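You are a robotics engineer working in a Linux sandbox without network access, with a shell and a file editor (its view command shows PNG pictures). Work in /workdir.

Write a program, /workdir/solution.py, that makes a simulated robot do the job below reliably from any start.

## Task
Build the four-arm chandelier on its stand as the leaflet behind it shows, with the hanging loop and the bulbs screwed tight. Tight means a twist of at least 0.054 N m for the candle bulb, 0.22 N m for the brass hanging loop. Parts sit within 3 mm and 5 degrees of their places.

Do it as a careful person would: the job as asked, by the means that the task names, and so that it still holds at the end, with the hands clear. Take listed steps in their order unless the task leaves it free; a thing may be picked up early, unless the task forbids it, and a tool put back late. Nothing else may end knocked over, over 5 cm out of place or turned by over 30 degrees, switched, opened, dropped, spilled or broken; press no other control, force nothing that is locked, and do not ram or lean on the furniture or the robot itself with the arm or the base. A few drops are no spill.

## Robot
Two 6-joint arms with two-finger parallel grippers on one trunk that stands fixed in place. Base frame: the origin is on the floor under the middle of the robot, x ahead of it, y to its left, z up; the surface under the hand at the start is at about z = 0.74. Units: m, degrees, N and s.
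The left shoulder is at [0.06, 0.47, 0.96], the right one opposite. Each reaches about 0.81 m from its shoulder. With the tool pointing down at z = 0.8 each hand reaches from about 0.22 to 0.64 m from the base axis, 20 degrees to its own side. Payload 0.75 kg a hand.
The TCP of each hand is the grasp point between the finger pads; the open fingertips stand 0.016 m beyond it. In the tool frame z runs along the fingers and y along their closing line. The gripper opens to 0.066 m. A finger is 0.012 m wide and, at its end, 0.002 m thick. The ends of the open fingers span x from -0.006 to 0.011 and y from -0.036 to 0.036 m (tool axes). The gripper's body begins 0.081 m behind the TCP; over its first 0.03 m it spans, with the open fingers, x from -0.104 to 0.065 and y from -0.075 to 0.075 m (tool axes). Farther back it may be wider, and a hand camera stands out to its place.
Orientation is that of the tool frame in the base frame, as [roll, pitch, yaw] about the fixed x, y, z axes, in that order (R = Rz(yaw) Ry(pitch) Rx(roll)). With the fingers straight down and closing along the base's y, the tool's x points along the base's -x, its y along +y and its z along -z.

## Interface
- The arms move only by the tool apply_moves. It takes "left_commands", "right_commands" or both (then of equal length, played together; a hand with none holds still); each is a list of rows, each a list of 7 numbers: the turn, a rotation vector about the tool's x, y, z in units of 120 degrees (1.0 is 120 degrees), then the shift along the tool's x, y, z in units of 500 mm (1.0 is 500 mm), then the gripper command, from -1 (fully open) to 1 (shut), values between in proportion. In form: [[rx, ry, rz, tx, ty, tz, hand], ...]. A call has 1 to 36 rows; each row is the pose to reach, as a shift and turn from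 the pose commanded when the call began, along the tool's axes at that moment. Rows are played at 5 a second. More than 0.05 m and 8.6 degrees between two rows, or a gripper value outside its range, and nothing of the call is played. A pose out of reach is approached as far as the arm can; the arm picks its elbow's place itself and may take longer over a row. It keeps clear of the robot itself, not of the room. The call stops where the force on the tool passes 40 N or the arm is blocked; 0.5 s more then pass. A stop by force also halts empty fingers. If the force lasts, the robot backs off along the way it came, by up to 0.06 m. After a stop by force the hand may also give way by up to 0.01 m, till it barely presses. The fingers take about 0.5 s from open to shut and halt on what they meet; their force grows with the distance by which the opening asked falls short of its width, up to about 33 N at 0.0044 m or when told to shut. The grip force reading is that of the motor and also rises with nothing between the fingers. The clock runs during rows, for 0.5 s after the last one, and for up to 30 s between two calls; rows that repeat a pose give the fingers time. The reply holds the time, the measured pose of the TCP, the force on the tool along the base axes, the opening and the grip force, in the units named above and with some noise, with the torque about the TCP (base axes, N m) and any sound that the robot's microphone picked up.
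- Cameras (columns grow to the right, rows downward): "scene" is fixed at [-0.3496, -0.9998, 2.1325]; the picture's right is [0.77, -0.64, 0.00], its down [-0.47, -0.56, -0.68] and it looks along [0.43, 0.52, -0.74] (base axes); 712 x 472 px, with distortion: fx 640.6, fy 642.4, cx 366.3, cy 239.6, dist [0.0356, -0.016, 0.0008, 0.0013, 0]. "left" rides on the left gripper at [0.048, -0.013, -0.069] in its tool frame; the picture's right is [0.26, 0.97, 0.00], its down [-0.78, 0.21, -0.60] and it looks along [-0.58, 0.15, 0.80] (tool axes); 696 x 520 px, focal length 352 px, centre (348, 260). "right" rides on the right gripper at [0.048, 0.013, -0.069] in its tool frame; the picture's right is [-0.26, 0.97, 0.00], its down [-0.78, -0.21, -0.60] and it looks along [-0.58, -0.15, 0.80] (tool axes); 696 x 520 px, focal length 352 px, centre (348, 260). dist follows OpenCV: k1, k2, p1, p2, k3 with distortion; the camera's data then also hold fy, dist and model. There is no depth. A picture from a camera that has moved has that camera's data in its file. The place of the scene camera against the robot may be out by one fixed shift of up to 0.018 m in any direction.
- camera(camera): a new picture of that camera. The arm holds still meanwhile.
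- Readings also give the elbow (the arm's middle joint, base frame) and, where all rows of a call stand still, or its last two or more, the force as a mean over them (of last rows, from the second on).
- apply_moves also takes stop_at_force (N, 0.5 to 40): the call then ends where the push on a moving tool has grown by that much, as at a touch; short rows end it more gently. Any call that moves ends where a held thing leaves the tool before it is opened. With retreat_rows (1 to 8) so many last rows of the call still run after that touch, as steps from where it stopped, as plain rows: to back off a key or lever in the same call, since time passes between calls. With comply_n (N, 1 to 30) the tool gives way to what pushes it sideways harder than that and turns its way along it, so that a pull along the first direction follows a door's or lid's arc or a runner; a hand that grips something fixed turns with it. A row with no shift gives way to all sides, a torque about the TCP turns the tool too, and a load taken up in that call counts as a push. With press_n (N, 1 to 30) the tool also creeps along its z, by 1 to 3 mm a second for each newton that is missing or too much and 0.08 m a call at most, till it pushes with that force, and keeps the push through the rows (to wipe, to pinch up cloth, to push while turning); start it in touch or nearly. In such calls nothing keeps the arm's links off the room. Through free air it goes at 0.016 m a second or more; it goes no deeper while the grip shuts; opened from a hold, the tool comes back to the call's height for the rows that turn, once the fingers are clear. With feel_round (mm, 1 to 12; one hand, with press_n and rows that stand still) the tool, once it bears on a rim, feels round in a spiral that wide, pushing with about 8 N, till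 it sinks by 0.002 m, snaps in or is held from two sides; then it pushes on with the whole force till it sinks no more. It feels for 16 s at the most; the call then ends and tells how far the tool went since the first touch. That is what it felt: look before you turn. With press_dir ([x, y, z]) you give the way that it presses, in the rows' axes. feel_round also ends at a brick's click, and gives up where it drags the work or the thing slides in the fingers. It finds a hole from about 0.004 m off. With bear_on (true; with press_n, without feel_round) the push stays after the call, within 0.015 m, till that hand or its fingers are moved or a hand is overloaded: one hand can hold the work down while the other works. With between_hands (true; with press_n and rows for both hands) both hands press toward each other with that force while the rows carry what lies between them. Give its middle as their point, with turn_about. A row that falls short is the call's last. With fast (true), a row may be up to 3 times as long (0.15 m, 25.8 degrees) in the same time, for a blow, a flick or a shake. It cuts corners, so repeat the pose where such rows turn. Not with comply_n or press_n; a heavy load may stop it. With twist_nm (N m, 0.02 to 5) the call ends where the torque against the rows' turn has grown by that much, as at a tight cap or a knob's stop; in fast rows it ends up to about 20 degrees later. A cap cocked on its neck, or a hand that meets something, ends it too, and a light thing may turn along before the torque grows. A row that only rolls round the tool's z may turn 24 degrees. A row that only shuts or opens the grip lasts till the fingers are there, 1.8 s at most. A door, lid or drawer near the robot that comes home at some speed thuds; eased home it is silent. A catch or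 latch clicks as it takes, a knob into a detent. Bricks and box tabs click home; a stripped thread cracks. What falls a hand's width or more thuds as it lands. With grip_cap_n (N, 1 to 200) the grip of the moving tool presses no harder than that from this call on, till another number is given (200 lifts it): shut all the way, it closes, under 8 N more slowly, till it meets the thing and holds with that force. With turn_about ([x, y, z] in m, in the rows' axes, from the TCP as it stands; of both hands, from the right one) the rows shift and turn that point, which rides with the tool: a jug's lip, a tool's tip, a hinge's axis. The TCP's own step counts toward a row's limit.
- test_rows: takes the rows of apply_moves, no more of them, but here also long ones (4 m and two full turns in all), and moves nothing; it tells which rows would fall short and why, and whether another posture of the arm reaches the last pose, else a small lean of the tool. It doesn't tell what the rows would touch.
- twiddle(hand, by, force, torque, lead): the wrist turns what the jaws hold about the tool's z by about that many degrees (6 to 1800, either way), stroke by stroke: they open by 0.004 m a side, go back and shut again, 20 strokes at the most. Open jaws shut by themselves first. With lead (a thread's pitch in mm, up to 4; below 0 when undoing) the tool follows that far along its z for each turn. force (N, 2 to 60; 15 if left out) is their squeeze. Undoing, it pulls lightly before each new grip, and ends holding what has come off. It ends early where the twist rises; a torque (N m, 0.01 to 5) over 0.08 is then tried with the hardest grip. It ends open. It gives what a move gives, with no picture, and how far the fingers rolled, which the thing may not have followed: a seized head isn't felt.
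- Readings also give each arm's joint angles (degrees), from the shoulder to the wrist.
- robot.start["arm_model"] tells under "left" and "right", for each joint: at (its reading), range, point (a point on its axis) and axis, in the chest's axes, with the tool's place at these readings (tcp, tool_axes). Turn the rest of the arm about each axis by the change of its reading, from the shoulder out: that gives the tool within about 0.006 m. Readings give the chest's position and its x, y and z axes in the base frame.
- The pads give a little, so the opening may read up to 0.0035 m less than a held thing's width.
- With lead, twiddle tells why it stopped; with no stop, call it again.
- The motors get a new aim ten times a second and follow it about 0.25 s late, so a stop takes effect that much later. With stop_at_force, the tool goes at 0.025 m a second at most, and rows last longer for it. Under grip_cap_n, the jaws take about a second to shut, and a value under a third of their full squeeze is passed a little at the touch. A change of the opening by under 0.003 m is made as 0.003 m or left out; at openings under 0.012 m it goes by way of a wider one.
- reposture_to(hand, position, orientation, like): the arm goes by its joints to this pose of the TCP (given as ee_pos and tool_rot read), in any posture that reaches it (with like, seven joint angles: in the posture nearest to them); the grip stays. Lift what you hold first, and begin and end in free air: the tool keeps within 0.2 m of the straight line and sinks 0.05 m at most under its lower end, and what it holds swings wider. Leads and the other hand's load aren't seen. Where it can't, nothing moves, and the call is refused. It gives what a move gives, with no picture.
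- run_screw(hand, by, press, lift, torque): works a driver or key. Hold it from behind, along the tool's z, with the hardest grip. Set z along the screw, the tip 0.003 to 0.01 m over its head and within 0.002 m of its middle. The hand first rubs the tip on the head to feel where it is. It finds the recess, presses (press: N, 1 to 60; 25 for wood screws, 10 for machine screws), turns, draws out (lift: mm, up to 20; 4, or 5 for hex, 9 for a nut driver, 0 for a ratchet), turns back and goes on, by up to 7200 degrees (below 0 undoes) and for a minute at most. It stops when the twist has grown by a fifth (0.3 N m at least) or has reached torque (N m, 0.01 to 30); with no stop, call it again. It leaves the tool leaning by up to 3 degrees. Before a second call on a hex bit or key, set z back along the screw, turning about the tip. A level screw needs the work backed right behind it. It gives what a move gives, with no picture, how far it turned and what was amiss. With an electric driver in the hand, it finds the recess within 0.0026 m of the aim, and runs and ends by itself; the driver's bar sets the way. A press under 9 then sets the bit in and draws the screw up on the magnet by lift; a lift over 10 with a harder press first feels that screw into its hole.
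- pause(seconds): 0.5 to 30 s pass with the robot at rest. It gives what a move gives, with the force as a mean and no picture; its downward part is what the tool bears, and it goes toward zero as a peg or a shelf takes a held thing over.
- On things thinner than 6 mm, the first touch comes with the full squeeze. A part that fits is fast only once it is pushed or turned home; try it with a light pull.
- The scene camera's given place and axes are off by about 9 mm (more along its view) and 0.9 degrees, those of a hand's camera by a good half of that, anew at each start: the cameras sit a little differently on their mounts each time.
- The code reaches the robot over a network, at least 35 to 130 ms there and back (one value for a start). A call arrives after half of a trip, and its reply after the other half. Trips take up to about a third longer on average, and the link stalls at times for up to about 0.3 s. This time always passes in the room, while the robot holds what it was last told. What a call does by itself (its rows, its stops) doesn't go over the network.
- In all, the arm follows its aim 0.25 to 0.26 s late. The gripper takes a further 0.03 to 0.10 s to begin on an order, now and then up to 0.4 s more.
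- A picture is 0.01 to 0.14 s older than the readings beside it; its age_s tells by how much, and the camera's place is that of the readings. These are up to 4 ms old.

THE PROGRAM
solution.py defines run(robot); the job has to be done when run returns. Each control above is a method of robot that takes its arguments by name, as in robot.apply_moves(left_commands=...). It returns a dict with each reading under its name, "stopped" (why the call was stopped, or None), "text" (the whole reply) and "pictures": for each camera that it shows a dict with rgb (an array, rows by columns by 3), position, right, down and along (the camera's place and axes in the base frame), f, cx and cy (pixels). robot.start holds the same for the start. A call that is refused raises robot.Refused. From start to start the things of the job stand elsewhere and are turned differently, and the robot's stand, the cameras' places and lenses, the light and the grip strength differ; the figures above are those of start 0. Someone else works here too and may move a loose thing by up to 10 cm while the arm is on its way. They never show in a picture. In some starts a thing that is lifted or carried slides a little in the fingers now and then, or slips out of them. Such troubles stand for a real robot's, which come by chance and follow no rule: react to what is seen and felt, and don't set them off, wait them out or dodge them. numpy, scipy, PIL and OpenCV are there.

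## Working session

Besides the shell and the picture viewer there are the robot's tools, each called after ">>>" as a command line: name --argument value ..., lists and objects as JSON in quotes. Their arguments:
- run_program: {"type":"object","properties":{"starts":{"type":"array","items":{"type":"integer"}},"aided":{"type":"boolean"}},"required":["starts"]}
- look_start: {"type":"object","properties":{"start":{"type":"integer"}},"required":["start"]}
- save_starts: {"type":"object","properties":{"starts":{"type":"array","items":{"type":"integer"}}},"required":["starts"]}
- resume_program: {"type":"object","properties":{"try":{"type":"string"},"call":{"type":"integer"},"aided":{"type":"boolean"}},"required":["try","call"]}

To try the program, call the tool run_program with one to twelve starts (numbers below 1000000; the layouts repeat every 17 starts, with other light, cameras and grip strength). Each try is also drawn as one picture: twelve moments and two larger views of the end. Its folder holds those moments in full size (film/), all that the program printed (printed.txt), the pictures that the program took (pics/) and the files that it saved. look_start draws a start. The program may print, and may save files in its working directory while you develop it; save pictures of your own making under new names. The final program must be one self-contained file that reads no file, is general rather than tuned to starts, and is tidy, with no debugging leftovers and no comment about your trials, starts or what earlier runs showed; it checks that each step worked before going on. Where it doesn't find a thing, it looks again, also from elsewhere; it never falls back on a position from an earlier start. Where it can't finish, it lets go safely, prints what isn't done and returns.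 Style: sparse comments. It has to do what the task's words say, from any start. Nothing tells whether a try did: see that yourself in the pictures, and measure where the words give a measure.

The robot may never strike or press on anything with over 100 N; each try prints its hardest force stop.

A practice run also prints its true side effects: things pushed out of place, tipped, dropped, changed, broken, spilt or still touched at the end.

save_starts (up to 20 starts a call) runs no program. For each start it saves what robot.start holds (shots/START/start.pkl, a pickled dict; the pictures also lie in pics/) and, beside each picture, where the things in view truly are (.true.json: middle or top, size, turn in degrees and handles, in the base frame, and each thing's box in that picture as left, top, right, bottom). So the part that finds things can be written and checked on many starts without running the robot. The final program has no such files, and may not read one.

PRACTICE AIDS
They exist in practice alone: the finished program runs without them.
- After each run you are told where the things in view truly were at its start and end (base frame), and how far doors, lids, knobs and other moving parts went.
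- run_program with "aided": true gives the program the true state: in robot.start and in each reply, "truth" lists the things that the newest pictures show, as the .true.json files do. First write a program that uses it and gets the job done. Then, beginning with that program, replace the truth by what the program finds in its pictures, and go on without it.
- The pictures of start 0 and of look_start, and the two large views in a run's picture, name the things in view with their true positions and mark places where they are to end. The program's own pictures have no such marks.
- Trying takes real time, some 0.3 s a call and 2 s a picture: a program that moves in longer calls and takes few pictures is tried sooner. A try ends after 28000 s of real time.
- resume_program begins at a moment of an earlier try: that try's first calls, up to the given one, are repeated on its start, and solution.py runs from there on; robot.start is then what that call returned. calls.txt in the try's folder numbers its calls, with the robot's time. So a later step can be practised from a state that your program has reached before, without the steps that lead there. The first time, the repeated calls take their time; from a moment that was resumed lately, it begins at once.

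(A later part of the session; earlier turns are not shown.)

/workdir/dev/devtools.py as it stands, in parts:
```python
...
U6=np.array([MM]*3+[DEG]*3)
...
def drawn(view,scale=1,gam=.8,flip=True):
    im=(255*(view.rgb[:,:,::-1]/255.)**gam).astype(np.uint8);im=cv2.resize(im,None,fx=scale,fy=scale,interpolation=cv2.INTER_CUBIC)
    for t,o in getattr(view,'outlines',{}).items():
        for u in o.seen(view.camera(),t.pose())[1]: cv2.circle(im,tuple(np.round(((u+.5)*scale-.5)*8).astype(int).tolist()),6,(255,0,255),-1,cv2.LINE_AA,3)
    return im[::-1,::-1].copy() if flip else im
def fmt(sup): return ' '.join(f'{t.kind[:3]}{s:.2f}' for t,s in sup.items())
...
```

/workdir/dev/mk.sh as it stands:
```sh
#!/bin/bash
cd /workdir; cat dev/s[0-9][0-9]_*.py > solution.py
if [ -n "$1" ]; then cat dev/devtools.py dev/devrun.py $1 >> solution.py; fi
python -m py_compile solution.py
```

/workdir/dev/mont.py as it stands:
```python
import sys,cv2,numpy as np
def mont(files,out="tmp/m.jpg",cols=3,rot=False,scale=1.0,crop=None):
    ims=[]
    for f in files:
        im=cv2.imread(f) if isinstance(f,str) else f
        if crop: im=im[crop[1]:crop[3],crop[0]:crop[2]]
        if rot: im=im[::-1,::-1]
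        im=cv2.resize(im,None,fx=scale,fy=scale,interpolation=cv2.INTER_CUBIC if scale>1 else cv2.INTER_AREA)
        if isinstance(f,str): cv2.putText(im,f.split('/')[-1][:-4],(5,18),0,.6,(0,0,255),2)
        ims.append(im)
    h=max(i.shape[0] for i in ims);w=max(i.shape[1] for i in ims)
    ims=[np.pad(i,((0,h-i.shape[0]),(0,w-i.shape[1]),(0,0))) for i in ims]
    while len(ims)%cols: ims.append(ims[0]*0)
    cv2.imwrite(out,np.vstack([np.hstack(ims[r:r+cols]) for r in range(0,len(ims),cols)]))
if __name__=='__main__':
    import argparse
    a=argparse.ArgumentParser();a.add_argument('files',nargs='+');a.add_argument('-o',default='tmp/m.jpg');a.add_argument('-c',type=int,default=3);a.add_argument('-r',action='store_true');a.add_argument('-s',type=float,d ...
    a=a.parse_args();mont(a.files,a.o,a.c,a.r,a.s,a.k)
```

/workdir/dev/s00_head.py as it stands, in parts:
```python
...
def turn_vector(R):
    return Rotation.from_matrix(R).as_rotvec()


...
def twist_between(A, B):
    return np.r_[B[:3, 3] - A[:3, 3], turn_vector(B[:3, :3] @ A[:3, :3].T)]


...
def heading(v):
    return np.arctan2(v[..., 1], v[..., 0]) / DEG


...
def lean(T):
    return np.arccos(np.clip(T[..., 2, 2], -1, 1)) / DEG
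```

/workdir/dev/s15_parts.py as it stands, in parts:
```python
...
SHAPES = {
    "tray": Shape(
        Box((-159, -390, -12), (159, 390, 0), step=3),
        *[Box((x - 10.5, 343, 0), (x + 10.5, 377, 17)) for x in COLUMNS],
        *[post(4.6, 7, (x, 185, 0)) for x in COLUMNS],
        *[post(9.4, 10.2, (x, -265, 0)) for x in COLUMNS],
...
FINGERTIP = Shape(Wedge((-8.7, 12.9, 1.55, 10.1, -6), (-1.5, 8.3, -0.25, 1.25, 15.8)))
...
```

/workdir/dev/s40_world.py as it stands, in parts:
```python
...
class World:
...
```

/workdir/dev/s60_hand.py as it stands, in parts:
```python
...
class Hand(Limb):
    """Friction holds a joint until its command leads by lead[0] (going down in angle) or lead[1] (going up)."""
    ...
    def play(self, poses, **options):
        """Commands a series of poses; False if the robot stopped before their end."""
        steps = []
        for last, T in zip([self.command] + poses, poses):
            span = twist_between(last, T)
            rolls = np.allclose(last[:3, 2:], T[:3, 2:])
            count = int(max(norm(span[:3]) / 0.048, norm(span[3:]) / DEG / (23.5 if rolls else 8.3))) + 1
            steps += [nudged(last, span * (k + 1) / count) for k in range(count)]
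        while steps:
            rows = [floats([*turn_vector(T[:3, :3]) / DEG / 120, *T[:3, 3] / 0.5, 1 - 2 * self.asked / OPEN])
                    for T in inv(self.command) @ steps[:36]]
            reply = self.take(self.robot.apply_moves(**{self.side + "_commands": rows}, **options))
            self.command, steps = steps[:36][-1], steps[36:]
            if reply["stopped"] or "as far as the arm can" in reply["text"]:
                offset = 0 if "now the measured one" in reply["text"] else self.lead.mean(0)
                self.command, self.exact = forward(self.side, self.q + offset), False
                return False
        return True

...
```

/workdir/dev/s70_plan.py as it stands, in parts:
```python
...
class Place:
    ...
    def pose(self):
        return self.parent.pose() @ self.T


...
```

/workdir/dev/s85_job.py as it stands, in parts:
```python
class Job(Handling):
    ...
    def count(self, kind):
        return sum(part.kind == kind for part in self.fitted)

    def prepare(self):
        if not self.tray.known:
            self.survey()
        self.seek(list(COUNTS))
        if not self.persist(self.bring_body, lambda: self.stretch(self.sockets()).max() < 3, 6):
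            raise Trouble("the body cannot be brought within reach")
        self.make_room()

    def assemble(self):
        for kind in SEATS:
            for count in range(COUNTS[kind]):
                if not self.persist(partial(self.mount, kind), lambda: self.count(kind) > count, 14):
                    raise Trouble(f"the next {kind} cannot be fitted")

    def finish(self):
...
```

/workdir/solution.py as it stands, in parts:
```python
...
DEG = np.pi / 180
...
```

```bash
cd /workdir; cat dev/s85_job.py
```

```text
class Job(Handling):
    """Decides what to do next, from where the parts are."""

    def __init__(self, robot):
        super().__init__(robot)
        self.fitted, self.berth, self.seats = {}, None, {}
        arms = [part for part in self.world.parts if part.kind == "arm"]
        for kind, (point, top) in SEATS.items():
            T, entry = pose(np.array(point) * MM), (top - point[2]) * MM
            if kind == "arm":
                self.seats[kind] = [Place(self.body, pose(R=rz(a)) @ T, entry, True) for a in (0, 90, 180, 270)]
            else:
                self.seats[kind] = [Place(parent, T, entry, True) for parent in (arms if point[0] else [self.body])]

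    def loose(self):
        return [part for part in self.world.things(self.tray, self.body) if part not in self.fitted]

    def ghosts(self, kind):
        """The chandelier as it will be when parts of this kind are fitted, and the way of the body to its berth."""
        B, found = self.body.pose(), []
        bodies = [B]
        if self.berth is not None:
            found = [("body", pose(point)) for point in np.linspace(B[:3, 3], self.berth, 5)]
            bodies = [pose(self.berth, rz(a) @ B[:3, :3]) for a in (0, 45)]
        for B, name in product(bodies, list(SEATS)[:list(SEATS).index(kind) + 1]):
            for k, seat in enumerate(self.seats[name]):
                found.append((name, B @ (seat.T if seat.parent is self.body else self.seats["arm"][k].T @ seat.T)))
        return found

    def spots(self, part, room, rest):
        """Free places where a part can rest for a while, upright or not, and how cramped they are."""
        step = 0.045 if rest or part.kind == "arm" else 0.0225
        points = np.vstack([grid((-0.135, -0.36), (0.14, 0.3), step),
                            grid((-0.14, -0.52), (0.09, -0.425), step) + UP * (TABLE - TRAY)])
        R = rests(part.kind)[rest]
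        low = pose(-UP * (part.shape.hull @ R[2]).min() - R @ part.shape.middle * [1, 1, 0], R) if rest else np.eye(4)
        T = (pose(points)[:, None] @ twins("pan")[::3 if rest else 24] @ low).reshape(-1, 4, 4)
        X = apply(self.tray.pose() @ T, part.shape.studs)
        places = [Place(self.tray, t) for t in T[np.ptp(self.world.ground(X), axis=1) == 0]]
        if part.kind == "bulb" and not rest:
            places += [Place(self.tray, pose((x * MM, -0.3353, 0)), 14.5 * MM) for x in COLUMNS]
        if part.kind == "arm" and not rest:
            places = [Place(self.tray, pose((x * MM, 0.36, 0), rz(-90)), 17 * MM) for x in COLUMNS]
        T, entries = np.array([place.pose() for place in places]), np.array([place.entry for place in places])
        column = np.hstack([apply(T, part.shape.studs) + UP * h for h in (3 * MM, 0.04)])
        gaps = room.gap(column + np.outer(entries, UP)[:, None], 0.0)
        bare = self.room(room.hand, without=self.world.parts, snug=[]).gap(column + UP * 2 * MM, 4 * MM) > 0
        cost = 1 - ramp(gaps, 0.008, 0.025) + (entries == 0) * (part.kind == "bulb") * 1.5
        good = (gaps > 0.008) & (bare | (entries > 0)) & (norm(T[:, :3, 3] - part.pose()[:3, 3]) > 0.01)
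        return [place for place, ok in zip(places, good) if ok], cost[good]

    def direct(self, hand, part, holds, widths, seats):
        room = self.room(hand, without=[part], snug=[self.body, *self.fitted])
        costs, ways = room.puts(part.kind, holds, widths, seats)
        return costs.min(1), [partial(self.fit, hand, *ways[k]) for k in costs.argmin(1)]

    def wanted(self, hand, part, seats):
        """What it costs to fit a part with each of its grips."""
        holds, widths = grips(part.kind)
        cost = unease(part.kind, holds)
        easy = cost < 1.5
        if seats:
            cost[easy] = self.direct(hand, part, holds[easy], widths[easy], seats)[0]
        return np.where(easy, cost, np.inf)

    def relay(self, hand, part, holds, widths, seats, rest=0, any_grip=False):
        """Putting a part down where it can be taken better: by the right hand, or an arm by the left."""
        kind, taker = part.kind, self.left if part.kind == "arm" else self.right
        later = self.room(taker, without=[part], snug=[], ghosts=self.ghosts(kind))
        now = self.room(hand, without=[part], snug=[])
        spots, cramped = self.spots(part, later, rest)
        wanted = self.wanted(self.right, part, seats)
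        if kind == "arm":
            wanted = passes(kind, *grips(kind), wanted)[0].min((1, 2))
        if any_grip:
            wanted = np.minimum(wanted, 1 + (lean(grips(kind)[0] @ pose(R=DOWN)) / 45).clip(0, 2) ** 2)
        usable = np.isfinite(wanted)
        best, moves = np.full(len(holds), np.inf), [None] * len(holds)
        if not spots or not usable.any():
            return best, moves

        def costs(chosen, collide):
            places = [spots[k] for k in chosen]
            T = np.array([place.pose() for place in places])
            takes = later.takes(kind, *(a[usable] for a in grips(kind)), T, collide)[0].min(2) + wanted[usable]
            puts, ways = now.puts(kind, holds, widths, places, collide)
            value = takes.min(1) + cramped[chosen] + norm(T[:, :3, 3] - part.pose()[:3, 3])
            return puts.reshape(len(holds), len(places), -1) + value[:, None], ways

        centres = np.array([spot.pose()[:3, 3] for spot in spots])
        rough = np.concatenate([costs(k, False)[0].min((0, 2)) for k in np.array_split(range(len(spots)), len(spots) // 10 + 1)])
        rough += 2 * (1 - ramp(norm(centres - (self.body.pose()[:3, 3] if self.berth is None else self.berth)), 0.14, 0.24))
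        for count in range(16):
            if np.isinf(rough.min()) or count >= 3 and best.min() < 1.5 + count / 4:
                break
            k = rough.argmin()
            rough += 0.5 * (norm(centres - centres[k]) < 0.04)
            rough[k] = np.inf
            cost, ways = costs([k], True)
            for i in np.flatnonzero(cost.min((1, 2)) < best):
                best[i], moves[i] = cost[i].min(), partial(self.put, hand, *ways[cost[i].argmin()])
        return best, moves

    def handover(self, hand, part, holds, widths, seats):
        wanted = self.wanted(self.right, part, seats)
        if hand is self.right:
            wanted = np.where(np.isfinite(wanted) | (unease(part.kind, grips(part.kind)[0]) > 1.5), 2.0, np.inf)
        costs, G = passes(part.kind, holds, widths, wanted)
        return costs.min((1, 2)), [partial(self.meet, hand, cost.ravel(), G.reshape(-1, 4, 4), seats) for cost in costs]

    def choose(self, part, offers, seats):
        """The cheapest next move; offers give for each hand the costs, holds and widths that are to be had."""
        tiers = [(0, self.direct), (2 if part.kind == "arm" else 7, self.handover)] if seats else []
        tiers += [(6 if part.kind == "arm" else 3, self.relay), (8, partial(self.relay, any_grip=True))]
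        tiers += [(9, partial(self.relay, rest=k, any_grip=True)) for k in range(1, len(rests(part.kind)))]
        tiers.sort(key=lambda tier: tier[0])
        best = (np.inf, None, None, None)
        for (toll, tier), (hand, (costs, holds, widths)) in product(tiers, offers.items()):
            k = np.flatnonzero(costs + toll + 0.5 < best[0])
            if len(k):
                onward, moves = tier(hand, part, holds[k], widths[k], seats)
                total = costs[k] + onward + toll
                if total.min() < best[0]:
                    best = total.min(), hand, k[total.argmin()], moves[total.argmin()]
        return best

    def fetch(self, parts, seats, hands=None):
        """Picks up that one of the parts which is easiest to take on from there; False if none can be."""
        best = (np.inf,)
        for part in sorted(parts, key=lambda part: norm(part.middle() - self.body.middle())):
            (holds, widths), offers, poses = grips(part.kind), {}, {}
            for hand in hands or self.hands[::-1]:
                room = self.room(hand, snug=[part], partner=bool(hand.partner.load))
                costs, G = room.takes(part.kind, holds, widths, levelled(part.kind, part.pose()))
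                offers[hand], poses[hand] = (costs.min(1), holds, widths), G[np.arange(len(G)), costs.argmin(1)]
            cost, hand, k, move = self.choose(part, offers, seats)
            if cost < best[0]:
                best = cost, hand, part, poses[hand][k], widths[k]
                note("plan", part.kind, hand.side, "cost", cost, "take", offers[hand][0][k], "grip", k, move.func.__name__)
            if best[0] < (4 if part.kind == "arm" else 2.5):
                break
        if np.isfinite(best[0]):
            self.pick(*best[1:])
        return np.isfinite(best[0])

    def deliver(self, hand, seats):
        part = hand.load
        offer = np.zeros(1), inv(part.value)[None], np.array([hand.load_width + 1.5 * MM])
        cost, _, _, move = self.choose(part, {hand: offer}, seats)
        note("deliver", part.kind, hand.side, cost, move and move.func.__name__)
        if move is None:
            raise Trouble(f"the {part.kind} cannot be brought to its place as it is held")
        move()

    def fit(self, hand, place, twin, drop):
        part = hand.load
        if not self.put(hand, place, twin, drop):
            raise Trouble(f"the {part.kind} does not sit right")
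        self.fitted[part] = place

    def meet(self, giver, costs, G, seats):
        """Holds the load out where the other hand can take it, and has it taken."""
        part, taker, count = giver.load, giver.partner, 3000
        chosen = np.argsort(costs)[:min(8, np.isfinite(costs).sum())]
        tilts = self.rng.normal(size=(count, 3)) * [1, 1, 0] * self.rng.choice([0.05, 0.3, 1.5], (count, 1))
        R = Rotation.from_rotvec(tilts).as_matrix() @ rz(self.rng.uniform(0, 360, count))
        T = pose(self.rng.uniform((0.28, -0.1, 0.84), (0.5, 0.25, 1.0), (count, 3)) - R @ part.shape.middle, R)
        total, picks = 4 * (T[:, 2, 3] - TRAY) + lean(T) / 60, np.arange(count)
        for collide in (False, True):
            P, Q = T[picks] @ inv(part.value), T[picks, None] @ G[chosen]
            cost = total[picks] + self.room(giver).effort([P, backed(P, 0.04)], giver.width + SPARE, 0.0, collide)
            slopes = np.where(lean(Q @ pose(R=DOWN)) < 75, costs[chosen], np.inf)
            cost += self.room(taker, without=[part]).effort([Q, backed(Q, 0.05)], OPEN, slopes, collide).min(1)
            cost += 3 * (1 - ramp(self.room(giver).gap(apply(T[picks], part.shape.studs), 0.0), 0.01, 0.025))
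            picks, least = picks[np.argsort(cost)[:150]], cost.min()
        note("meet", least, T[picks[0], :3, 3], lean(T[picks[0]]))
        if np.isinf(least):
            self.deliver(giver, [])
            raise Trouble("the hands cannot meet")
        self.travel(giver, T[picks[0]] @ inv(part.value))
        self.watch(giver)
        if not self.fetch([part], seats, [taker]):
            raise Trouble(f"the other hand cannot take the {part.kind}")

    def holder(self):
        return next((hand for hand in self.hands if hand.load), None)

    def persist(self, step, done, attempts):
        """Repeats a step until its aim is reached."""
        for _ in range(attempts):
            try:
                if not self.body.known:
                    self.seek(["body"])
                if self.body.known and not done():
                    step()
                elif self.body.known:
                    return True
            except Trouble as trouble:
                print(f"Trying again: {trouble}.")
        return self.body.known and done()

    def set_aside(self, part):
        start = part.middle()

        def step():
            if not part.known:
                self.seek([part.kind])
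            elif self.holder():
                self.deliver(self.holder(), [])
            elif not self.fetch([part], []):
                raise Trouble(f"the {part.kind} cannot be moved out of the way")

        self.persist(step, lambda: part.known and not self.holder() and norm(part.middle() - start) > 0.02, 4)

    def stretch(self, points):
        """How hard it is for the right hand to stand upright over sockets at these points."""
        points = points * [1, 1, 0] + UP * (TRAY + 0.225)
        return ((45 - self.right.joints_for(upright("right", points))[..., 2]).clip(0) / 10) ** 2

    def sockets(self):
        return np.array([apply(self.body.pose() @ seat.T, SOCKET) for seat in self.seats["arm"]])

    def in_the_way(self, part, goals):
        start, X = self.body.pose()[:3, 3], apply(part.pose(), part.shape.studs)[:, None] * [1, 1, 0] + UP * TRAY
        along = np.clip(((X - start) * (goals - start)).sum(-1) / norm(goals - start).clip(MM) ** 2, 0, 1)
        return norm(X - start - along[..., None] * (goals - start)).min(0) < 0.076 + 0.014

    def choose_berth(self):
        start = self.body.pose()[:3, 3]
        goals = apply(self.tray.pose(), grid((-0.118, -0.19), (0.06, 0.1)))
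        outward = unit((goals - SHOULDER["right"]) * [1, 1, 0])
        pegs = self.room(self.right, without=self.world.parts, snug=[])
        cost = np.where(pegs.gap(goals[:, None] + Lathe.ring(60) * 0.081 + UP * 5 * MM, 2 * MM) > 0, 0, np.inf)
        cost += self.stretch(goals + 0.105 * outward) + 3 * norm(goals - start)
        cost += ((0.076 - self.world.tray_edge(goals)[0]).clip(0) / 0.02) ** 2
        for part in self.loose():
            crowding = 1 - ramp(norm((goals - part.middle())[:, :2]), 0.12, 0.22)
            cost += 0.4 * np.maximum(self.in_the_way(part, goals), crowding)
        note("berth", goals[cost.argmin()], "from", start, "cost", cost.min())
        return goals[cost.argmin()]

    def bring_body(self):
        """Slides the body, too heavy to lift, to where the right hand reaches straight down to all four sockets."""
        self.berth = self.choose_berth()
        for part in self.loose() * 2:
            if part.known and self.in_the_way(part, self.berth[None])[0]:
                self.set_aside(part)
        B, berth, self.berth = self.body.pose(), self.berth, None
        angle = wrap(heading(berth - SHOULDER["right"]) + 45 - heading(B[:, 0]), 90)
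        motion, best = np.r_[berth - B[:3, 3], UP * angle * DEG], (np.inf,)

        def moved(T, share):
            return nudged(B, motion * share) @ inv(B) @ T

        for hand, share in product(self.hands, (1, 0.5)):
            cost, G = self.room(hand, snug=[self.body]).takes("body", *grips("body"), B)
            stages = [moved(G, share * k / 4) for k in (1, 2, 3, 4)]
            cost = self.room(hand, without=[self.body]).effort(stages + [backed(stages[3], 0.03)], 0.02, cost + 8 * (1 - share))
            best = min(best, (cost.min(), hand, G.reshape(-1, 4, 4)[cost.argmin()], share), key=lambda entry: entry[0])
        if np.isinf(best[0]):
            raise Trouble("the body cannot be reached")
        _, hand, G, share = best
        note("drag", best[0], hand.side, lean(G @ pose(R=DOWN)), "turn", angle, "yaw to be", heading(B[:, 0]) + angle)
        self.grasp(hand, self.body, G, grips("body")[1][0])
        B = pose(self.body.pose()[:3, 3])
        path = [moved(hand.pose(), s) for s in np.linspace(0, share, int(norm(motion[:3]) / 0.006 + abs(angle) / 4) + 2)]
        if hand.follow(hand.joints_for(np.array(path[1:])), learn=False):
            lag = (path[-1] - hand.pose())[:3, 3] * [1, 1, 0]
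            note("lag", lag)
            hand.play([shifted(hand.command, lag * min(0.8, 0.015 / norm(lag).clip(MM)) * k / 3) for k in (1, 2, 3, 3)])
        self.body.put(pose(self.body.pose()[:3, 3] * [1, 1, 0] + UP * TRAY), spread(3, 3))
        self.let_go(hand)
        self.body.lose()

    def make_room(self):
        """Moves away the parts that could not be picked up from under or beside the growing chandelier."""
        for part in sorted(self.loose(), key=lambda part: norm(part.middle() - self.body.middle())):
            if part.known and part.kind != "arm" and norm((part.middle() - self.body.middle())[:2]) < 0.25:
                ghosts = self.ghosts(part.kind)
                T = levelled(part.kind, part.pose())
                others = [other for other in self.loose() if list(SEATS).index(other.kind) < list(SEATS).index(part.kind)]
                costs = [self.room(hand, without=others, snug=[part], ghosts=ghosts).takes(part.kind, *grips(part.kind), T)[0]
                         for hand in self.hands]
                column = np.vstack([apply(T, part.shape.studs) + UP * h for h in (0.02, 0.05)])
                gap = self.room(self.right, without=self.world.things(), snug=[], ghosts=ghosts).gap(column, 0.0)
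                note("room", part.kind, np.min(costs), gap)
                if np.min(costs) > 2 or gap < 0.008:
                    self.set_aside(part)

    def mount(self, kind):
        seats = [seat for seat in self.seats[kind] if seat not in self.fitted.values()]
        parts = [part for part in self.loose() if part.kind == kind]
        if self.holder():
            self.deliver(self.holder(), seats if self.holder().load.kind == kind else [])
        elif not parts:
            self.seek([kind])
        elif not self.fetch(parts, seats):
            gaps = {other: min(norm(other.middle() - part.middle()) for part in parts)
                    for other in self.loose() if other.kind not in (kind, "arm")}
            if min(gaps.values(), default=1) < 0.1:
                self.set_aside(min(gaps, key=gaps.get))
            for part in parts:
                part.lose()
            raise Trouble(f"no {kind} can be picked up")

    def count(self, kind):
        return sum(part.kind == kind for part in self.fitted)

    def prepare(self):
        if not self.tray.known:
            self.survey()
        self.seek(list(COUNTS))
        if not self.persist(self.bring_body, lambda: self.stretch(self.sockets()).max() < 3, 6):
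            raise Trouble("the body cannot be brought within reach")
        self.make_room()

    def assemble(self):
        for kind in SEATS:
            for count in range(COUNTS[kind]):
                if not self.persist(partial(self.mount, kind), lambda: self.count(kind) > count, 14):
                    raise Trouble(f"the next {kind} cannot be fitted")

    def finish(self):
        for hand in sorted(self.hands, key=lambda hand: hand.load is None):
            for step in (partial(self.deliver, seats=[]), self.let_go, self.park):
                try:
                    if hand.load or step == self.park:
                        step(hand)
                except Trouble as trouble:
                    print(f"While clearing away: {trouble}.")
        left = [f"{COUNTS[kind] - self.count(kind)} x {kind}" for kind in SEATS if self.count(kind) < COUNTS[kind]]
        print("Not fitted: " + ", ".join(left) + "." if left else "The chandelier is built.")


def run(robot):
    job = Job(robot)
    try:
        job.prepare()
        job.assemble()
    except (Trouble, robot.Refused) as trouble:
        print(f"Giving up: {trouble}.")
    job.finish()
```

```bash
cd /workdir; cat dev/devtools.py dev/devrun.py dev/lib.py; cat dev/fake.py; ls runs | tail -20; ls runs/021* | head -30
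```

```text
np.set_printoptions(precision=3,suppress=True,linewidth=170)
U6=np.array([MM]*3+[DEG]*3)
NAMES={'curved brass arm':'arm','amber bead':'bead','brass drip pan':'pan','teal baluster':'baluster','brass clamping plate':'plate','brass chandelier body':'body','ivory candle sleeve':'sleeve'}
def truth_things(truth):
    out=[]
    for t in truth:
        k=NAMES.get(t['name'])
        if not k: continue
        R=rz(t['yaw']);c=np.array(t['centre'])
        p=c-R@[.0485 if k=='arm' else 0,0,0];p[2]=t['foot_top_z'][0]+(.002 if k=='arm' else 0)
        out.append([k,pose(p,R@ry(1 if k=='arm' else 0)@rz(45 if k=='body' else 0))])
    return out
def drawn(view,scale=1,gam=.8,flip=True):
    im=(255*(view.rgb[:,:,::-1]/255.)**gam).astype(np.uint8);im=cv2.resize(im,None,fx=scale,fy=scale,interpolation=cv2.INTER_CUBIC)
    for t,o in getattr(view,'outlines',{}).items():
        for u in o.seen(view.camera(),t.pose())[1]: cv2.circle(im,tuple(np.round(((u+.5)*scale-.5)*8).astype(int).tolist()),6,(255,0,255),-1,cv2.LINE_AA,3)
    return im[::-1,::-1].copy() if flip else im
def fmt(sup): return ' '.join(f'{t.kind[:3]}{s:.2f}' for t,s in sup.items())
def load_views(path,H):
    import pickle
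    L=pickle.load(open(path,'rb'));V=[]
    for n,kw,r in L:
        if n=='camera' and kw['camera'] in H:
            s=kw['camera'];p=dict(r['pictures'][s]);p['rgb']=cv2.imdecode(p['rgb'],1);V.append(View(H[s],p))
        elif 'left_width' in r:
            for s in H:H[s].width=r[s+'_width']
    return V,L[0][2]

import pickle,time,os,sys,traceback
class Tap:
    """dev: records calls"""
    def __init__(s,robot): s.r=robot;s.start=robot.start;s.log=[('start',{},robot.start)];s.n=0;s.Refused=robot.Refused
    def __getattr__(s,name):
        if name.startswith('__'): raise AttributeError(name)
        f=getattr(s.r,name)
        def call(**kw):
            r=f(**kw);s.n+=1
            q={k:v for k,v in r.items() if k!='pictures'}
            q['pictures']={c:{k:(cv2.imencode('.png',v)[1] if k=='rgb' else v) for k,v in p.items()} for c,p in r.get('pictures',{}).items()}
            s.log.append((name,kw,q));return r
        return call
    def save(s): pickle.dump(s.log,open('log.pkl','wb'))
def aim(side,p,tilt=0,roll=0,side_tilt=0):
    d=np.array(p)-SHOULDER[side]
    return pose(p,rz(heading(d))@rx(side_tilt)@ry(-tilt)@rz(roll)@DOWN)
def goto(h,T,**kw):
    q=h.joints_for(T)
    assert q is not None and q[2]>16,(q,T)
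    return h.follow(h.between(h.q,q),**kw)
def err(h,T): return twist_between(T,h.pose())/U6
def shot(W,h,name=None):
    v=h.look();sup=W.absorb(v)
    if name: cv2.imwrite(f'v_{name}.jpg',drawn(v))
    return sup
def boot0(robot,sides=('left','right')):
    W=World();H={s:Hand(robot,W.belief,s) for s in SHOULDER}
    W.tray.put(pose([.4435,-.0552,TRAY]),spread((1,1,.01),(.001,.001,.1)))
    L=truth_things(robot.start['truth'])+[['loop',pose([.555,.13,TRAY],rz(-90))]]+[['bulb',pose([.4435+x*MM,-.3905,TRAY])] for x in COLUMNS]
    for k,T in L:
        t=next(p for p in W.parts if p.kind==k and not p.known);t.put(T,spread((.6,.6,.3),(.3,.3,1)))
    for s,h in H.items():
        h.anchor();m=-MIRROR[s]
        if s in sides:
            for p,tilt,roll in(([.33,.12*m,1.04],10,0),([.42,.2*m,1.0],10,80),([.4,.1*m,1.03],25,-80)):
                goto(h,aim(s,p,tilt,roll));print(fmt(shot(W,h)))
        goto(h,aim(s,[.25,.42*m,1.03]))
    return W,H
def tru(robot,name):
    r=robot.camera(camera='scene')
    for t in r['truth']:
        if name in t['name']: print('  truth',t['name'],t['centre'],t['yaw'],t['tilt'],t['foot_top_z'])
def rep(h,tag,T=None):
    r=h.reply;s=h.side
    print(tag,'p',(h.pose()[:3,3]*1000).round(1),'err',None if T is None else err(h,T).round(1),'F',r[s+'_ft_force'],'M',r[s+'_wrist_torque'],'w',r[s+'_width'],r[s+'_grip_force'],r['stopped'] or '',r.get('sound') or '')
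def settle(h,T,tol=.5,n=4):
    for i in range(n):
        h.slide(T)
        if norm(err(h,T)[:3])<tol: break
    return i+1
def grab(W,h,t,width=0,**kw):
    h.jaws(width,**kw);t.attach(h);W.belief.blur(t.ids,spread(1,2))
def show(t,T=None):
    sd=np.sqrt(np.diag(t.belief.cov)[t.ids])/U6
    return f"{t.kind} {(t.value[:3,3]*1000).round(1)} {(turn_vector(t.value[:3,:3])/DEG).round(1) if T is None else (twist_between(T,t.value)/U6).round(1)} sd {sd.round(1)}"
class _P(pickle.Pickler):
    def persistent_id(s,o): return 'robot' if isinstance(o,Tap) else ('shape',next(k for k,v in SHAPES.items() if v is o)) if isinstance(o,Shape) and o is not FINGERTIP else None
class _U(pickle.Unpickler):
    def persistent_load(s,p): return s.robot if p=='robot' else SHAPES[p[1]]
    def find_class(s,m,n): return globals()[n] if n in globals() and not m.startswith(('numpy','scipy','builtins')) else super().find_class(m,n)
def checkpoint(robot,state,name):
    sys.modules.setdefault(World.__module__,type(sys)('m')).__dict__.update(globals())
    with open(f'cp_{name}.pkl','wb') as f: _P(f).dump((robot.n,state))
    print('CHECKPOINT',name,'call',robot.n)
def restore(robot,path):
    with open(path,'rb') as f:
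        u=_U(f);u.robot=robot;robot.n,state=u.load();return state
import pickle,sys,json,os,time,glob
for f in sorted(glob.glob('/workdir/dev/s[0-9][0-9]_*.py')): exec(compile(open(f).read(),f,'exec'))
sys.path.insert(0,'/workdir/dev')
from mont import mont
exec(open('/workdir/dev/devtools.py').read())
"""kinematic fake: planner test"""
exec(open('/workdir/dev/lib.py').read())
import traceback
def fm(w):
    if isinstance(w,np.ndarray): return str((w/U6).round(1) if w.shape==(6,) else w.round(3))
    return f'{w:.3f}' if isinstance(w,float) else str(w)
class Fake:
    class Refused(Exception): pass
    def __init__(s):
        s.T={'left':upright('left',np.array([.34,.08,1.0])),'right':upright('right',np.array([.32,-.27,1.1]))};s.w={'left':OPEN,'right':OPEN};s.t=0;s.n=0;s.start=s.reply();s.grip={'left':0,'right':0};s.turned=0;s.mingap=1
    def reply(s,stopped=None,tw=0):
        r={'stopped':stopped,'text':'','t':s.t}
        for k,T in s.T.items():
            r[k+'_ee_pos']=T[:3,3];r[k+'_tool_rot']=Rotation.from_matrix(T[:3,:3]).as_euler('xyz',degrees=True);r[k+'_width']=s.w[k];r[k+'_wrist_torque']=T[:3,2]*tw
        return r
    def reposture_to(s,hand,position,orientation,like): s.t+=.8;return s.reply()
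    def apply_moves(s,**kw):
        side='left' if 'left_commands' in kw else 'right';rows=np.array(kw[side+'_commands']);T0=s.T[side];s.t+=len(rows)*.2+.6;s.n+=1
        for r in rows:
            s.T[side]=T0@pose(r[3:6]*.5,turn(r[:3]*120*DEG));q=inverse(side,s.T[side])
            if norm(forward(side,q)[:3,3]-s.T[side][:3,3])>1e-4 or (q<JOINTS[0]-6).any() or (q>JOINTS[1]+5).any(): print('   !! range',side,q.round(1))
        s.w[side]=max((1-rows[-1,6])/2*OPEN,s.grip[side]-.0015)
        if 'twist_nm' in kw:
            s.turned+=len(rows)*(20 if len(rows)<18 else 10)
            if s.turned>900: s.turned=0;s.tw=True
        tw=.5*getattr(s,'tw',0)
        if rows[-1,6]<.9: s.tw=False
        return s.reply(tw=tw)
class FakeJob(Job):
    def __init__(s,robot,L):
        super().__init__(robot);s.L=L;s.robot=robot;s.looks=0
        for h in s.hands: h.lead*=0;h.command=robot.T[h.side]
    def survey(s,jitter=0):
        if s.tray.known: return
        s.tray.put(s.L['tray'],spread(1,1));s.world.leaflet=s.L['leaflet']
        for k,T in s.L['parts']:
            if k=='pan' and lean(T)>150 and not os.environ.get('FLIP'): T=pose((*T[:2,3],TRAY))
            t=next(p for p in s.world.parts if p.kind==k and not p.known);Finder.stand(s,t,T)
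        for t in s.world.parts:
            if not t.known: t.put(pose((.33,.02,TRAY)),spread(1,1))
        s.robot.t+=45
    def seek(s,kinds):
        for p in s.world.parts:
            if not p.known:
                p.known=True;s.robot.t+=9
                if p is s.body: p.value=p.value@pose(R=rz(heading(p.value[:3,3]-SHOULDER['right'])+45+s.rng.normal()*12))
    def look(s,hand): s.looks+=1;return {t:1. for t in s.world.things()}
    def grasp(s,hand,part,G,width):
        s.robot.grip[hand.side]=width;super().grasp(hand,part,G,width)
    def put(s,hand,place,twin,drop):
        if not place.final: note('   SPOT',hand.load.kind,place.pose()[:3,3]);s.relays+=1
        P=place.pose()@twin@inv(hand.load.value);note('   put slope',round(float(lean(P@pose(R=DOWN)))),hand.load.kind,hand.side,'drop',drop,'q',hand.joints_for(P).round().tolist())
        return super().put(hand,place,twin,drop)
    def travel(s,hand,T):
        if not hand.partner.load and T is not s.home[hand]: s.park(hand.partner)
        room=s.room(hand,partner=True);p=room.route(hand.joints_for(T));g=room.gap(*hand.balls(np.vstack([hand.q,p]),max(hand.width,hand.asked),hand.load))
        if g.min()<.003: note('   tight route',g[0],g.min(),g[-1])
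        if len(p)>30: note('   long route',len(p))
        if not hand.exact: hand.anchor()
        hand.follow(p)
    relays=0
    def fetch(s,parts,seats,hands=None):
        ok=super().fetch(parts,seats,hands)
        if not ok and os.environ.get('WHY'):
            for part in parts:
                holds,widths=grips(part.kind);print('WHY',part.kind,part.middle().round(3),'axis',part.pose()[:3,2].round(2),'x',part.pose()[:3,0].round(2))
                for hand in s.hands:
                    room=s.room(hand,snug=[part]);T=levelled(part.kind,part.pose())
                    a=room.takes(part.kind,holds,widths,T,False)[0].min(1);b=room.takes(part.kind,holds,widths,T)[0].min(1)
                    c=s.room(hand,without=s.world.parts,snug=[]).takes(part.kind,holds,widths,T)[0].min(1)
                    print(' ',hand.side,'ik',{k:round(float(v),1) for k,v in enumerate(a) if np.isfinite(v)},'\n   bare',{k:round(float(v),1) for k,v in enumerate(c) if np.isfinite(v)},'\n   all',{k:round(float(v),1) for k,v in enumerate(b) if np.isfinite(v)})
                    if hand is s.right or part.kind=='arm':
                        a=room.takes(part.kind,holds,widths,T,False)[0];c=s.room(hand,without=s.world.parts,snug=[]).takes(part.kind,holds,widths,T)[0]
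                        for o in s.world.parts:
                            d=s.room(hand,without=[x for x in s.world.parts if x is not o],snug=[part]).takes(part.kind,holds,widths,T)[0]
                            if np.isfinite(d).sum()<np.isfinite(c).sum(): print('   blocker',o.kind,o.middle().round(3),np.isfinite(c).sum(),'->',np.isfinite(d).sum())
                    if seats and hand is s.right: print('   direct',{k:round(float(v),1) for k,v in enumerate(s.direct(hand,part,holds,widths,seats)[0]) if np.isfinite(v)})
            raise RuntimeError
        return ok
def note(*w):
    if w[0] in QUIET: return
    print(f'[{R.t:4.0f} {time.process_time()-t0:5.1f}]',*map(fm,w))
QUIET=('watch','shut','grasp','probe','down','rests','stroke','  step')
for n in sys.argv[1:]:
    print('=== layout',n);t0=time.process_time()
    R=Fake();J=FakeJob(R,pickle.load(open(f'/workdir/tmp/lay{n}.pkl','rb')))
    try: J.prepare();J.assemble()
    except Exception: traceback.print_exc(file=sys.stdout)
    J.finish();print('SUMMARY',n,'fitted',len(J.fitted),'sim',round(R.t),'calls',R.n,'looks',J.looks,'relays',J.relays,'cpu',round(time.process_time()-t0))
013_start0
014_start0
015_start0
016_start0
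017_start0
018_start0
019_start0
020_start0
021_start0
021_start1
021_start13
021_start14
021_start15
021_start2
021_start3
021_start4
021_start5
021_start6
021_start7
021_start9
runs/021_start0:
calls.txt
film
film.png
log.pkl
pics
printed.txt
solution.py

runs/021_start1:
calls.txt
film
film.png
log.pkl
pics
printed.txt
solution.py

runs/021_start13:
calls.txt
film
film.png
log.pkl
pics
printed.txt
solution.py

runs/021_start14:
calls.txt
film
```

```bash
cd /workdir; cat > dev/devrun.py <<'EOF'
import pickle,time,os,sys,traceback
class Tap:
    """dev: records calls"""
    def __init__(s,robot): s.r=robot;s.start=robot.start;s.log=[];s.n=0;s.Refused=robot.Refused;s.t=robot.start.get('t',0);s.pic=0;s.truth=None
    def __getattr__(s,name):
        if name.startswith('__'): raise AttributeError(name)
        f=getattr(s.r,name)
        def call(**kw):
            s.n+=1
            try: r=f(**kw)
            except s.Refused as e: note('REFUSED',name,str(e)[:300]);raise
            s.t=r.get('t',s.t)
            q={k:v for k,v in r.items() if k!='pictures'}
            q['pictures']={c:{k:v for k,v in p.items() if k!='rgb'} for c,p in r.get('pictures',{}).items()}
            if r.get('stopped') or 'as far as the arm' in r['text']: note('STOP',name,{k:v for k,v in kw.items() if 'commands' not in k},r.get('stopped'),'|',r['text'][:230].replace('\n',' '))
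            if r.get('sound'): note('SOUND',r['sound'])
            s.log.append((s.n,name,kw,q));return r
        return call
    def save(s): pickle.dump(s.log,open('log.pkl','wb'))
def fm(w):
    if isinstance(w,np.ndarray): return str((w/U6).round(1) if w.shape==(6,) else w.round(4))
    return f'{w:.4f}' if isinstance(w,float) else str(w)
TAP=None
def note(*w):
    print(f'[{TAP.t:4.0f} #{TAP.n}]',*map(fm,w),flush=True)
def show(t,T=None):
    sd=np.sqrt(np.diag(t.belief.cov)[t.ids])/U6
    return f"{t.kind} {(t.value[:3,3]*1000).round(1)} {(turn_vector(t.value[:3,:3])/DEG).round(1) if T is None else (twist_between(T,t.value)/U6).round(1)} sd {sd.round(1)}"
class _P(pickle.Pickler):
    def persistent_id(s,o): return 'robot' if isinstance(o,Tap) else ('shape',next(k for k,v in SHAPES.items() if v is o)) if isinstance(o,Shape) and o is not FINGERTIP else None
class _U(pickle.Unpickler):
    def persistent_load(s,p): return s.robot if p=='robot' else SHAPES[p[1]]
    def find_class(s,m,n): return globals()[n] if n in globals() and not m.startswith(('numpy','scipy','builtins')) else super().find_class(m,n)
def checkpoint(robot,state,name):
    sys.modules.setdefault(World.__module__,type(sys)('m')).__dict__.update(globals())
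    with open(f'cp_{robot.n}.pkl','wb') as f: _P(f).dump((robot.n,state))
    note('CHECKPOINT',name)
def restore(robot,path):
    with open(path,'rb') as f:
        u=_U(f);u.robot=robot;robot.n,state=u.load();return state
_look,_absorb=Hand.look,World.absorb
def look(self):
    v=_look(self);v.n=TAP.n;return v
Hand.look=look
def absorb(self,view,hint=None):
    if SNAP and not hasattr(view,'outlines'):
        sys.modules.setdefault(World.__module__,type(sys)('m')).__dict__.update(globals())
        with open(f'b_{view.n}.pkl','wb') as f: _P(f).dump((self,view.hand,view.q,view.width,cv2.imencode('.png',view.rgb)[1],view.f,view.centre))
    sup=_absorb(self,view,hint)
    cv2.imwrite(f'v_{view.n}.jpg',drawn(view),[1,88])
    if VERBOSE: note('   look',view.n,view.hand.side,fmt(sup))
    return sup
World.absorb=absorb
SNAP=VERBOSE=True
RESUME=None
STOP_AFTER=None
class Enough(Exception): pass
class DevJob(Job):
    def mount(self,kind):
        if STOP_AFTER and STOP_AFTER(self,kind): raise Enough
        checkpoint(TAP,self,f'mount {kind} {self.count(kind)}');super().mount(kind)
    def bring_body(self):
        checkpoint(TAP,self,'body');super().bring_body()
    def make_room(self):
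        checkpoint(TAP,self,'room');super().make_room();self.prepared=True
    def find(self,views,points):
        before=[p for p in self.world.parts if not p.known]
        super().find(views,points)
        for p in before: note('found' if p.known else 'MISSING',p.kind,*([p.pose()[:3,3],'lean',round(float(lean(p.pose())),1),'yaw',round(float(heading(p.pose()[:,0]))),'score',round(float(p.score),2)] if p.known else []))
def run(robot):
    global TAP
    TAP=Tap(robot);job=restore(TAP,RESUME) if RESUME else DevJob(TAP)
    try:
        try:
            if not getattr(job,'prepared',0): job.prepare()
            job.assemble()
        except (Trouble,robot.Refused) as trouble:
            print(f"Giving up: {trouble}.")
        checkpoint(TAP,job,'end');job.finish()
    except Enough: pass
    except Exception: traceback.print_exc(file=sys.stdout)
    TAP.save();note('cpu',time.process_time())
EOF
cat > tmp/e.py <<'EOF'
STOP_AFTER=lambda j,k:k=='pan' or TAP.n>260
EOF
dev/mk.sh tmp/e.py; cat runs/021_start0/calls.txt | head -8
```

```text
1 0.8 s reposture_to
2 1.6 s reposture_to
3 4.1 s apply_moves
4 5.7 s apply_moves
5 5.8 s camera
6 8.0 s apply_moves
7 8.0 s camera
8 12.0 s apply_moves
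```

>>> run_program --starts '[0]'

```text
start 0: the program ran to its end; ended at 462 s after 271 calls; force stops 0; side effects: none; picture: runs/022_start0/film.png
truly, at the start (base frame, m): brass chandelier body middle [0.365, -0.016, 0.848], turned -28.0 degrees; curved brass arm middle [0.331, 0.257, 0.793], turned -90.0 degrees; brass drip pan middle [0.3, -0.258, 0.759], turned -111.0 degrees; ivory candle sleeve middle [0.447, -0.297, 0.772], turned -80.0 degrees; curved brass arm middle [0.406, 0.257, 0.793], turned -90.0 degrees; brass drip pan middle [0.405, -0.24, 0.759], turned -90.0 degrees; ivory candle sleeve middle [0.589, -0.323, 0.772], turned -104.0 degrees; curved brass arm middle [0.481, 0.257, 0.793], turned -90.0 degrees; brass drip pan middle [0.48, -0.24, 0.759], turned -90.0 degrees; ivory candle sleeve middle [0.43, -0.47, 0.76], turned -177.0 degrees; curved brass arm middle [0.554, 0.257, 0.793], turned -90.0 degrees; brass drip pan middle [0.556, -0.024, 0.759], turned 109.0 degrees; ivory candle sleeve middle [0.583, -0.466, 0.76], turned -61.0 degrees; brass clamping plate middle [0.33, 0.13, 0.758], turned -90.0 degrees; teal baluster middle [0.405, 0.13, 0.778], turned -90.0 degrees; amber bead middle [0.441, -0.172, 0.767], turned -51.0 degrees
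truly, at the end (base frame, m): brass chandelier body middle [0.357, -0.139, 0.848], turned -27.0 degrees; curved brass arm middle [0.333, -0.065, 0.855], turned 108.0 degrees; brass drip pan middle [0.439, -0.552, 0.747], turned -110.0 degrees; ivory candle sleeve middle [0.447, -0.297, 0.772], turned -80.0 degrees; curved brass arm middle [0.283, -0.163, 0.855], turned -162.0 degrees; brass drip pan middle [0.506, -0.484, 0.747], turned 82.0 degrees; ivory candle sleeve middle [0.589, -0.323, 0.772], turned -104.0 degrees; curved brass arm middle [0.431, -0.116, 0.855], turned 18.0 degrees; brass drip pan middle [0.48, -0.24, 0.759], turned -90.0 degrees; ivory candle sleeve middle [0.43, -0.47, 0.76], turned -177.0 degrees; curved brass arm middle [0.381, -0.213, 0.855], turned -72.0 degrees; brass drip pan middle [0.556, -0.024, 0.759], turned 109.0 degrees; ivory candle sleeve middle [0.583, -0.466, 0.76], turned -61.0 degrees; brass clamping plate middle [0.357, -0.139, 0.846], turned 7.0 degrees; teal baluster middle [0.357, -0.14, 0.878], turned -133.0 degrees; amber bead middle [0.356, -0.139, 0.919], turned -20.0 degrees
225] rests plate 0 0.9160 [-0.2  0.1  1.   0.3  0.3 -0. ]
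[ 388 #225] CHECKPOINT mount baluster 0
[ 388 #225] plan baluster left cost 1.5932 take 0.5497 grip 14 fit
[ 399 #228]    look 228 left tra0.52 bal0.87
[ 399 #228] grasp baluster support 0.8674 moved [-1.1  0.3  0.   0.   0.   0. ]
[ 403 #231] shut 0.0007 width 0.0455 for 0.0458
[ 405 #233]    look 233 left tra0.46 bal0.71
[ 405 #233] watch baluster 0.7135 [-0.4 -0.3 -0.5  0.2 -0.4  0. ]
[ 405 #233] CHECKPOINT mount baluster 0
[ 405 #233] deliver baluster left 1.0192 fit
[ 410 #235]    look 235 left tra0.77 bod0.83 arm0.87 arm0.71 arm0.84 arm0.76 bal0.69 bea0.20 pan0.64 pan0.66 pan0.61 pan0.63 sle0.81 sle0.80 bul0.94 bul0.97 bul0.94
[ 410 #235] watch baluster 0.6926 [-0.1  0.  -0.2 -0.  -0.1 -0. ]
[ 412 #237]    look 237 left tra0.77 bod0.81 arm0.88 arm0.74 arm0.86 arm0.85 bal0.68 pan0.65 pan0.68 pan0.63 pan0.66 sle0.84 sle0.89 bul0.94 bul0.96 bul0.94
[ 412 #237] watch baluster 0.6822 [-0.1  0.  -0.  -0.  -0.1 -0. ]
[ 418 #242] probe baluster 0 miss 0.0015 depth 0.0127
[ 421 #243] down baluster height 0.0005 drop 0
[ 424 #246]    look 246 left tra0.69 bod0.82 arm0.87 arm0.80 arm0.79 arm0.67 pla0.87 bal0.67 pan0.75 pan0.63 sle0.72 bul0.87 bul0.87
[ 424 #246] rests baluster 0 0.6704 [ 0.1  0.3  1.3  0.2 -0.7 -0. ]
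[ 424 #246] CHECKPOINT mount bead 0
[ 424 #246] plan bead right cost 0.0001 take 0.0001 grip 6 fit
[ 435 #249]    look 249 right tra0.47 bea0.94 sle0.57
[ 435 #249] grasp bead support 0.9410 moved [-2.9  1.4  0.  -0.2 -0.4  0.5]
[ 443 #256] shut 0.0004 width 0.0326 for 0.0337
[ 445 #258]    look 258 right tra0.74 bea0.93 sle0.64
[ 445 #258] watch bead 0.9279 [-0.6  0.6  2.9 -0.1 -1.2  1. ]
[ 445 #258] CHECKPOINT mount bead 0
[ 445 #258] deliver bead right 0.0007 fit
[ 449 #260]    look 260 right tra0.71 bod0.76 arm0.64 arm0.71 arm0.84 pla0.64 bal0.69 bea0.92 pan0.74 pan0.79 sle0.83 sle0.87 bul0.95 bul0.96
[ 449 #260] watch bead 0.9219 [-0.1 -0.1  0.2  0.2  0.  -0.2]
[ 451 #262]    look 262 right tra0.70 bod0.78 arm0.70 arm0.73 arm0.82 pla0.72 bal0.71 bea0.92 pan0.75 pan0.78 sle0.83 sle0.90 bul0.95 bul0.96
[ 451 #262] watch bead 0.9196 [-0.1 -0.   0.   0.1 -0.  -0. ]
[ 457 #267] probe bead 0 miss 0.0016 depth 0.0115
[ 459 #268] down bead height 0.0019 drop 0
[ 462 #271]    look 271 right tra0.69 bod0.78 arm0.87 arm0.62 arm0.78 arm0.84 pla0.67 bal0.70 bea0.56 pan0.77 pan0.76 sle0.80 sle0.90 bul0.94 bul0.95
[ 462 #271] rests bead 0 0.5635 [-0.5  0.2  0.5 -0.7 -0.1  0. ]
[ 462 #271] cpu 75.3172
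```

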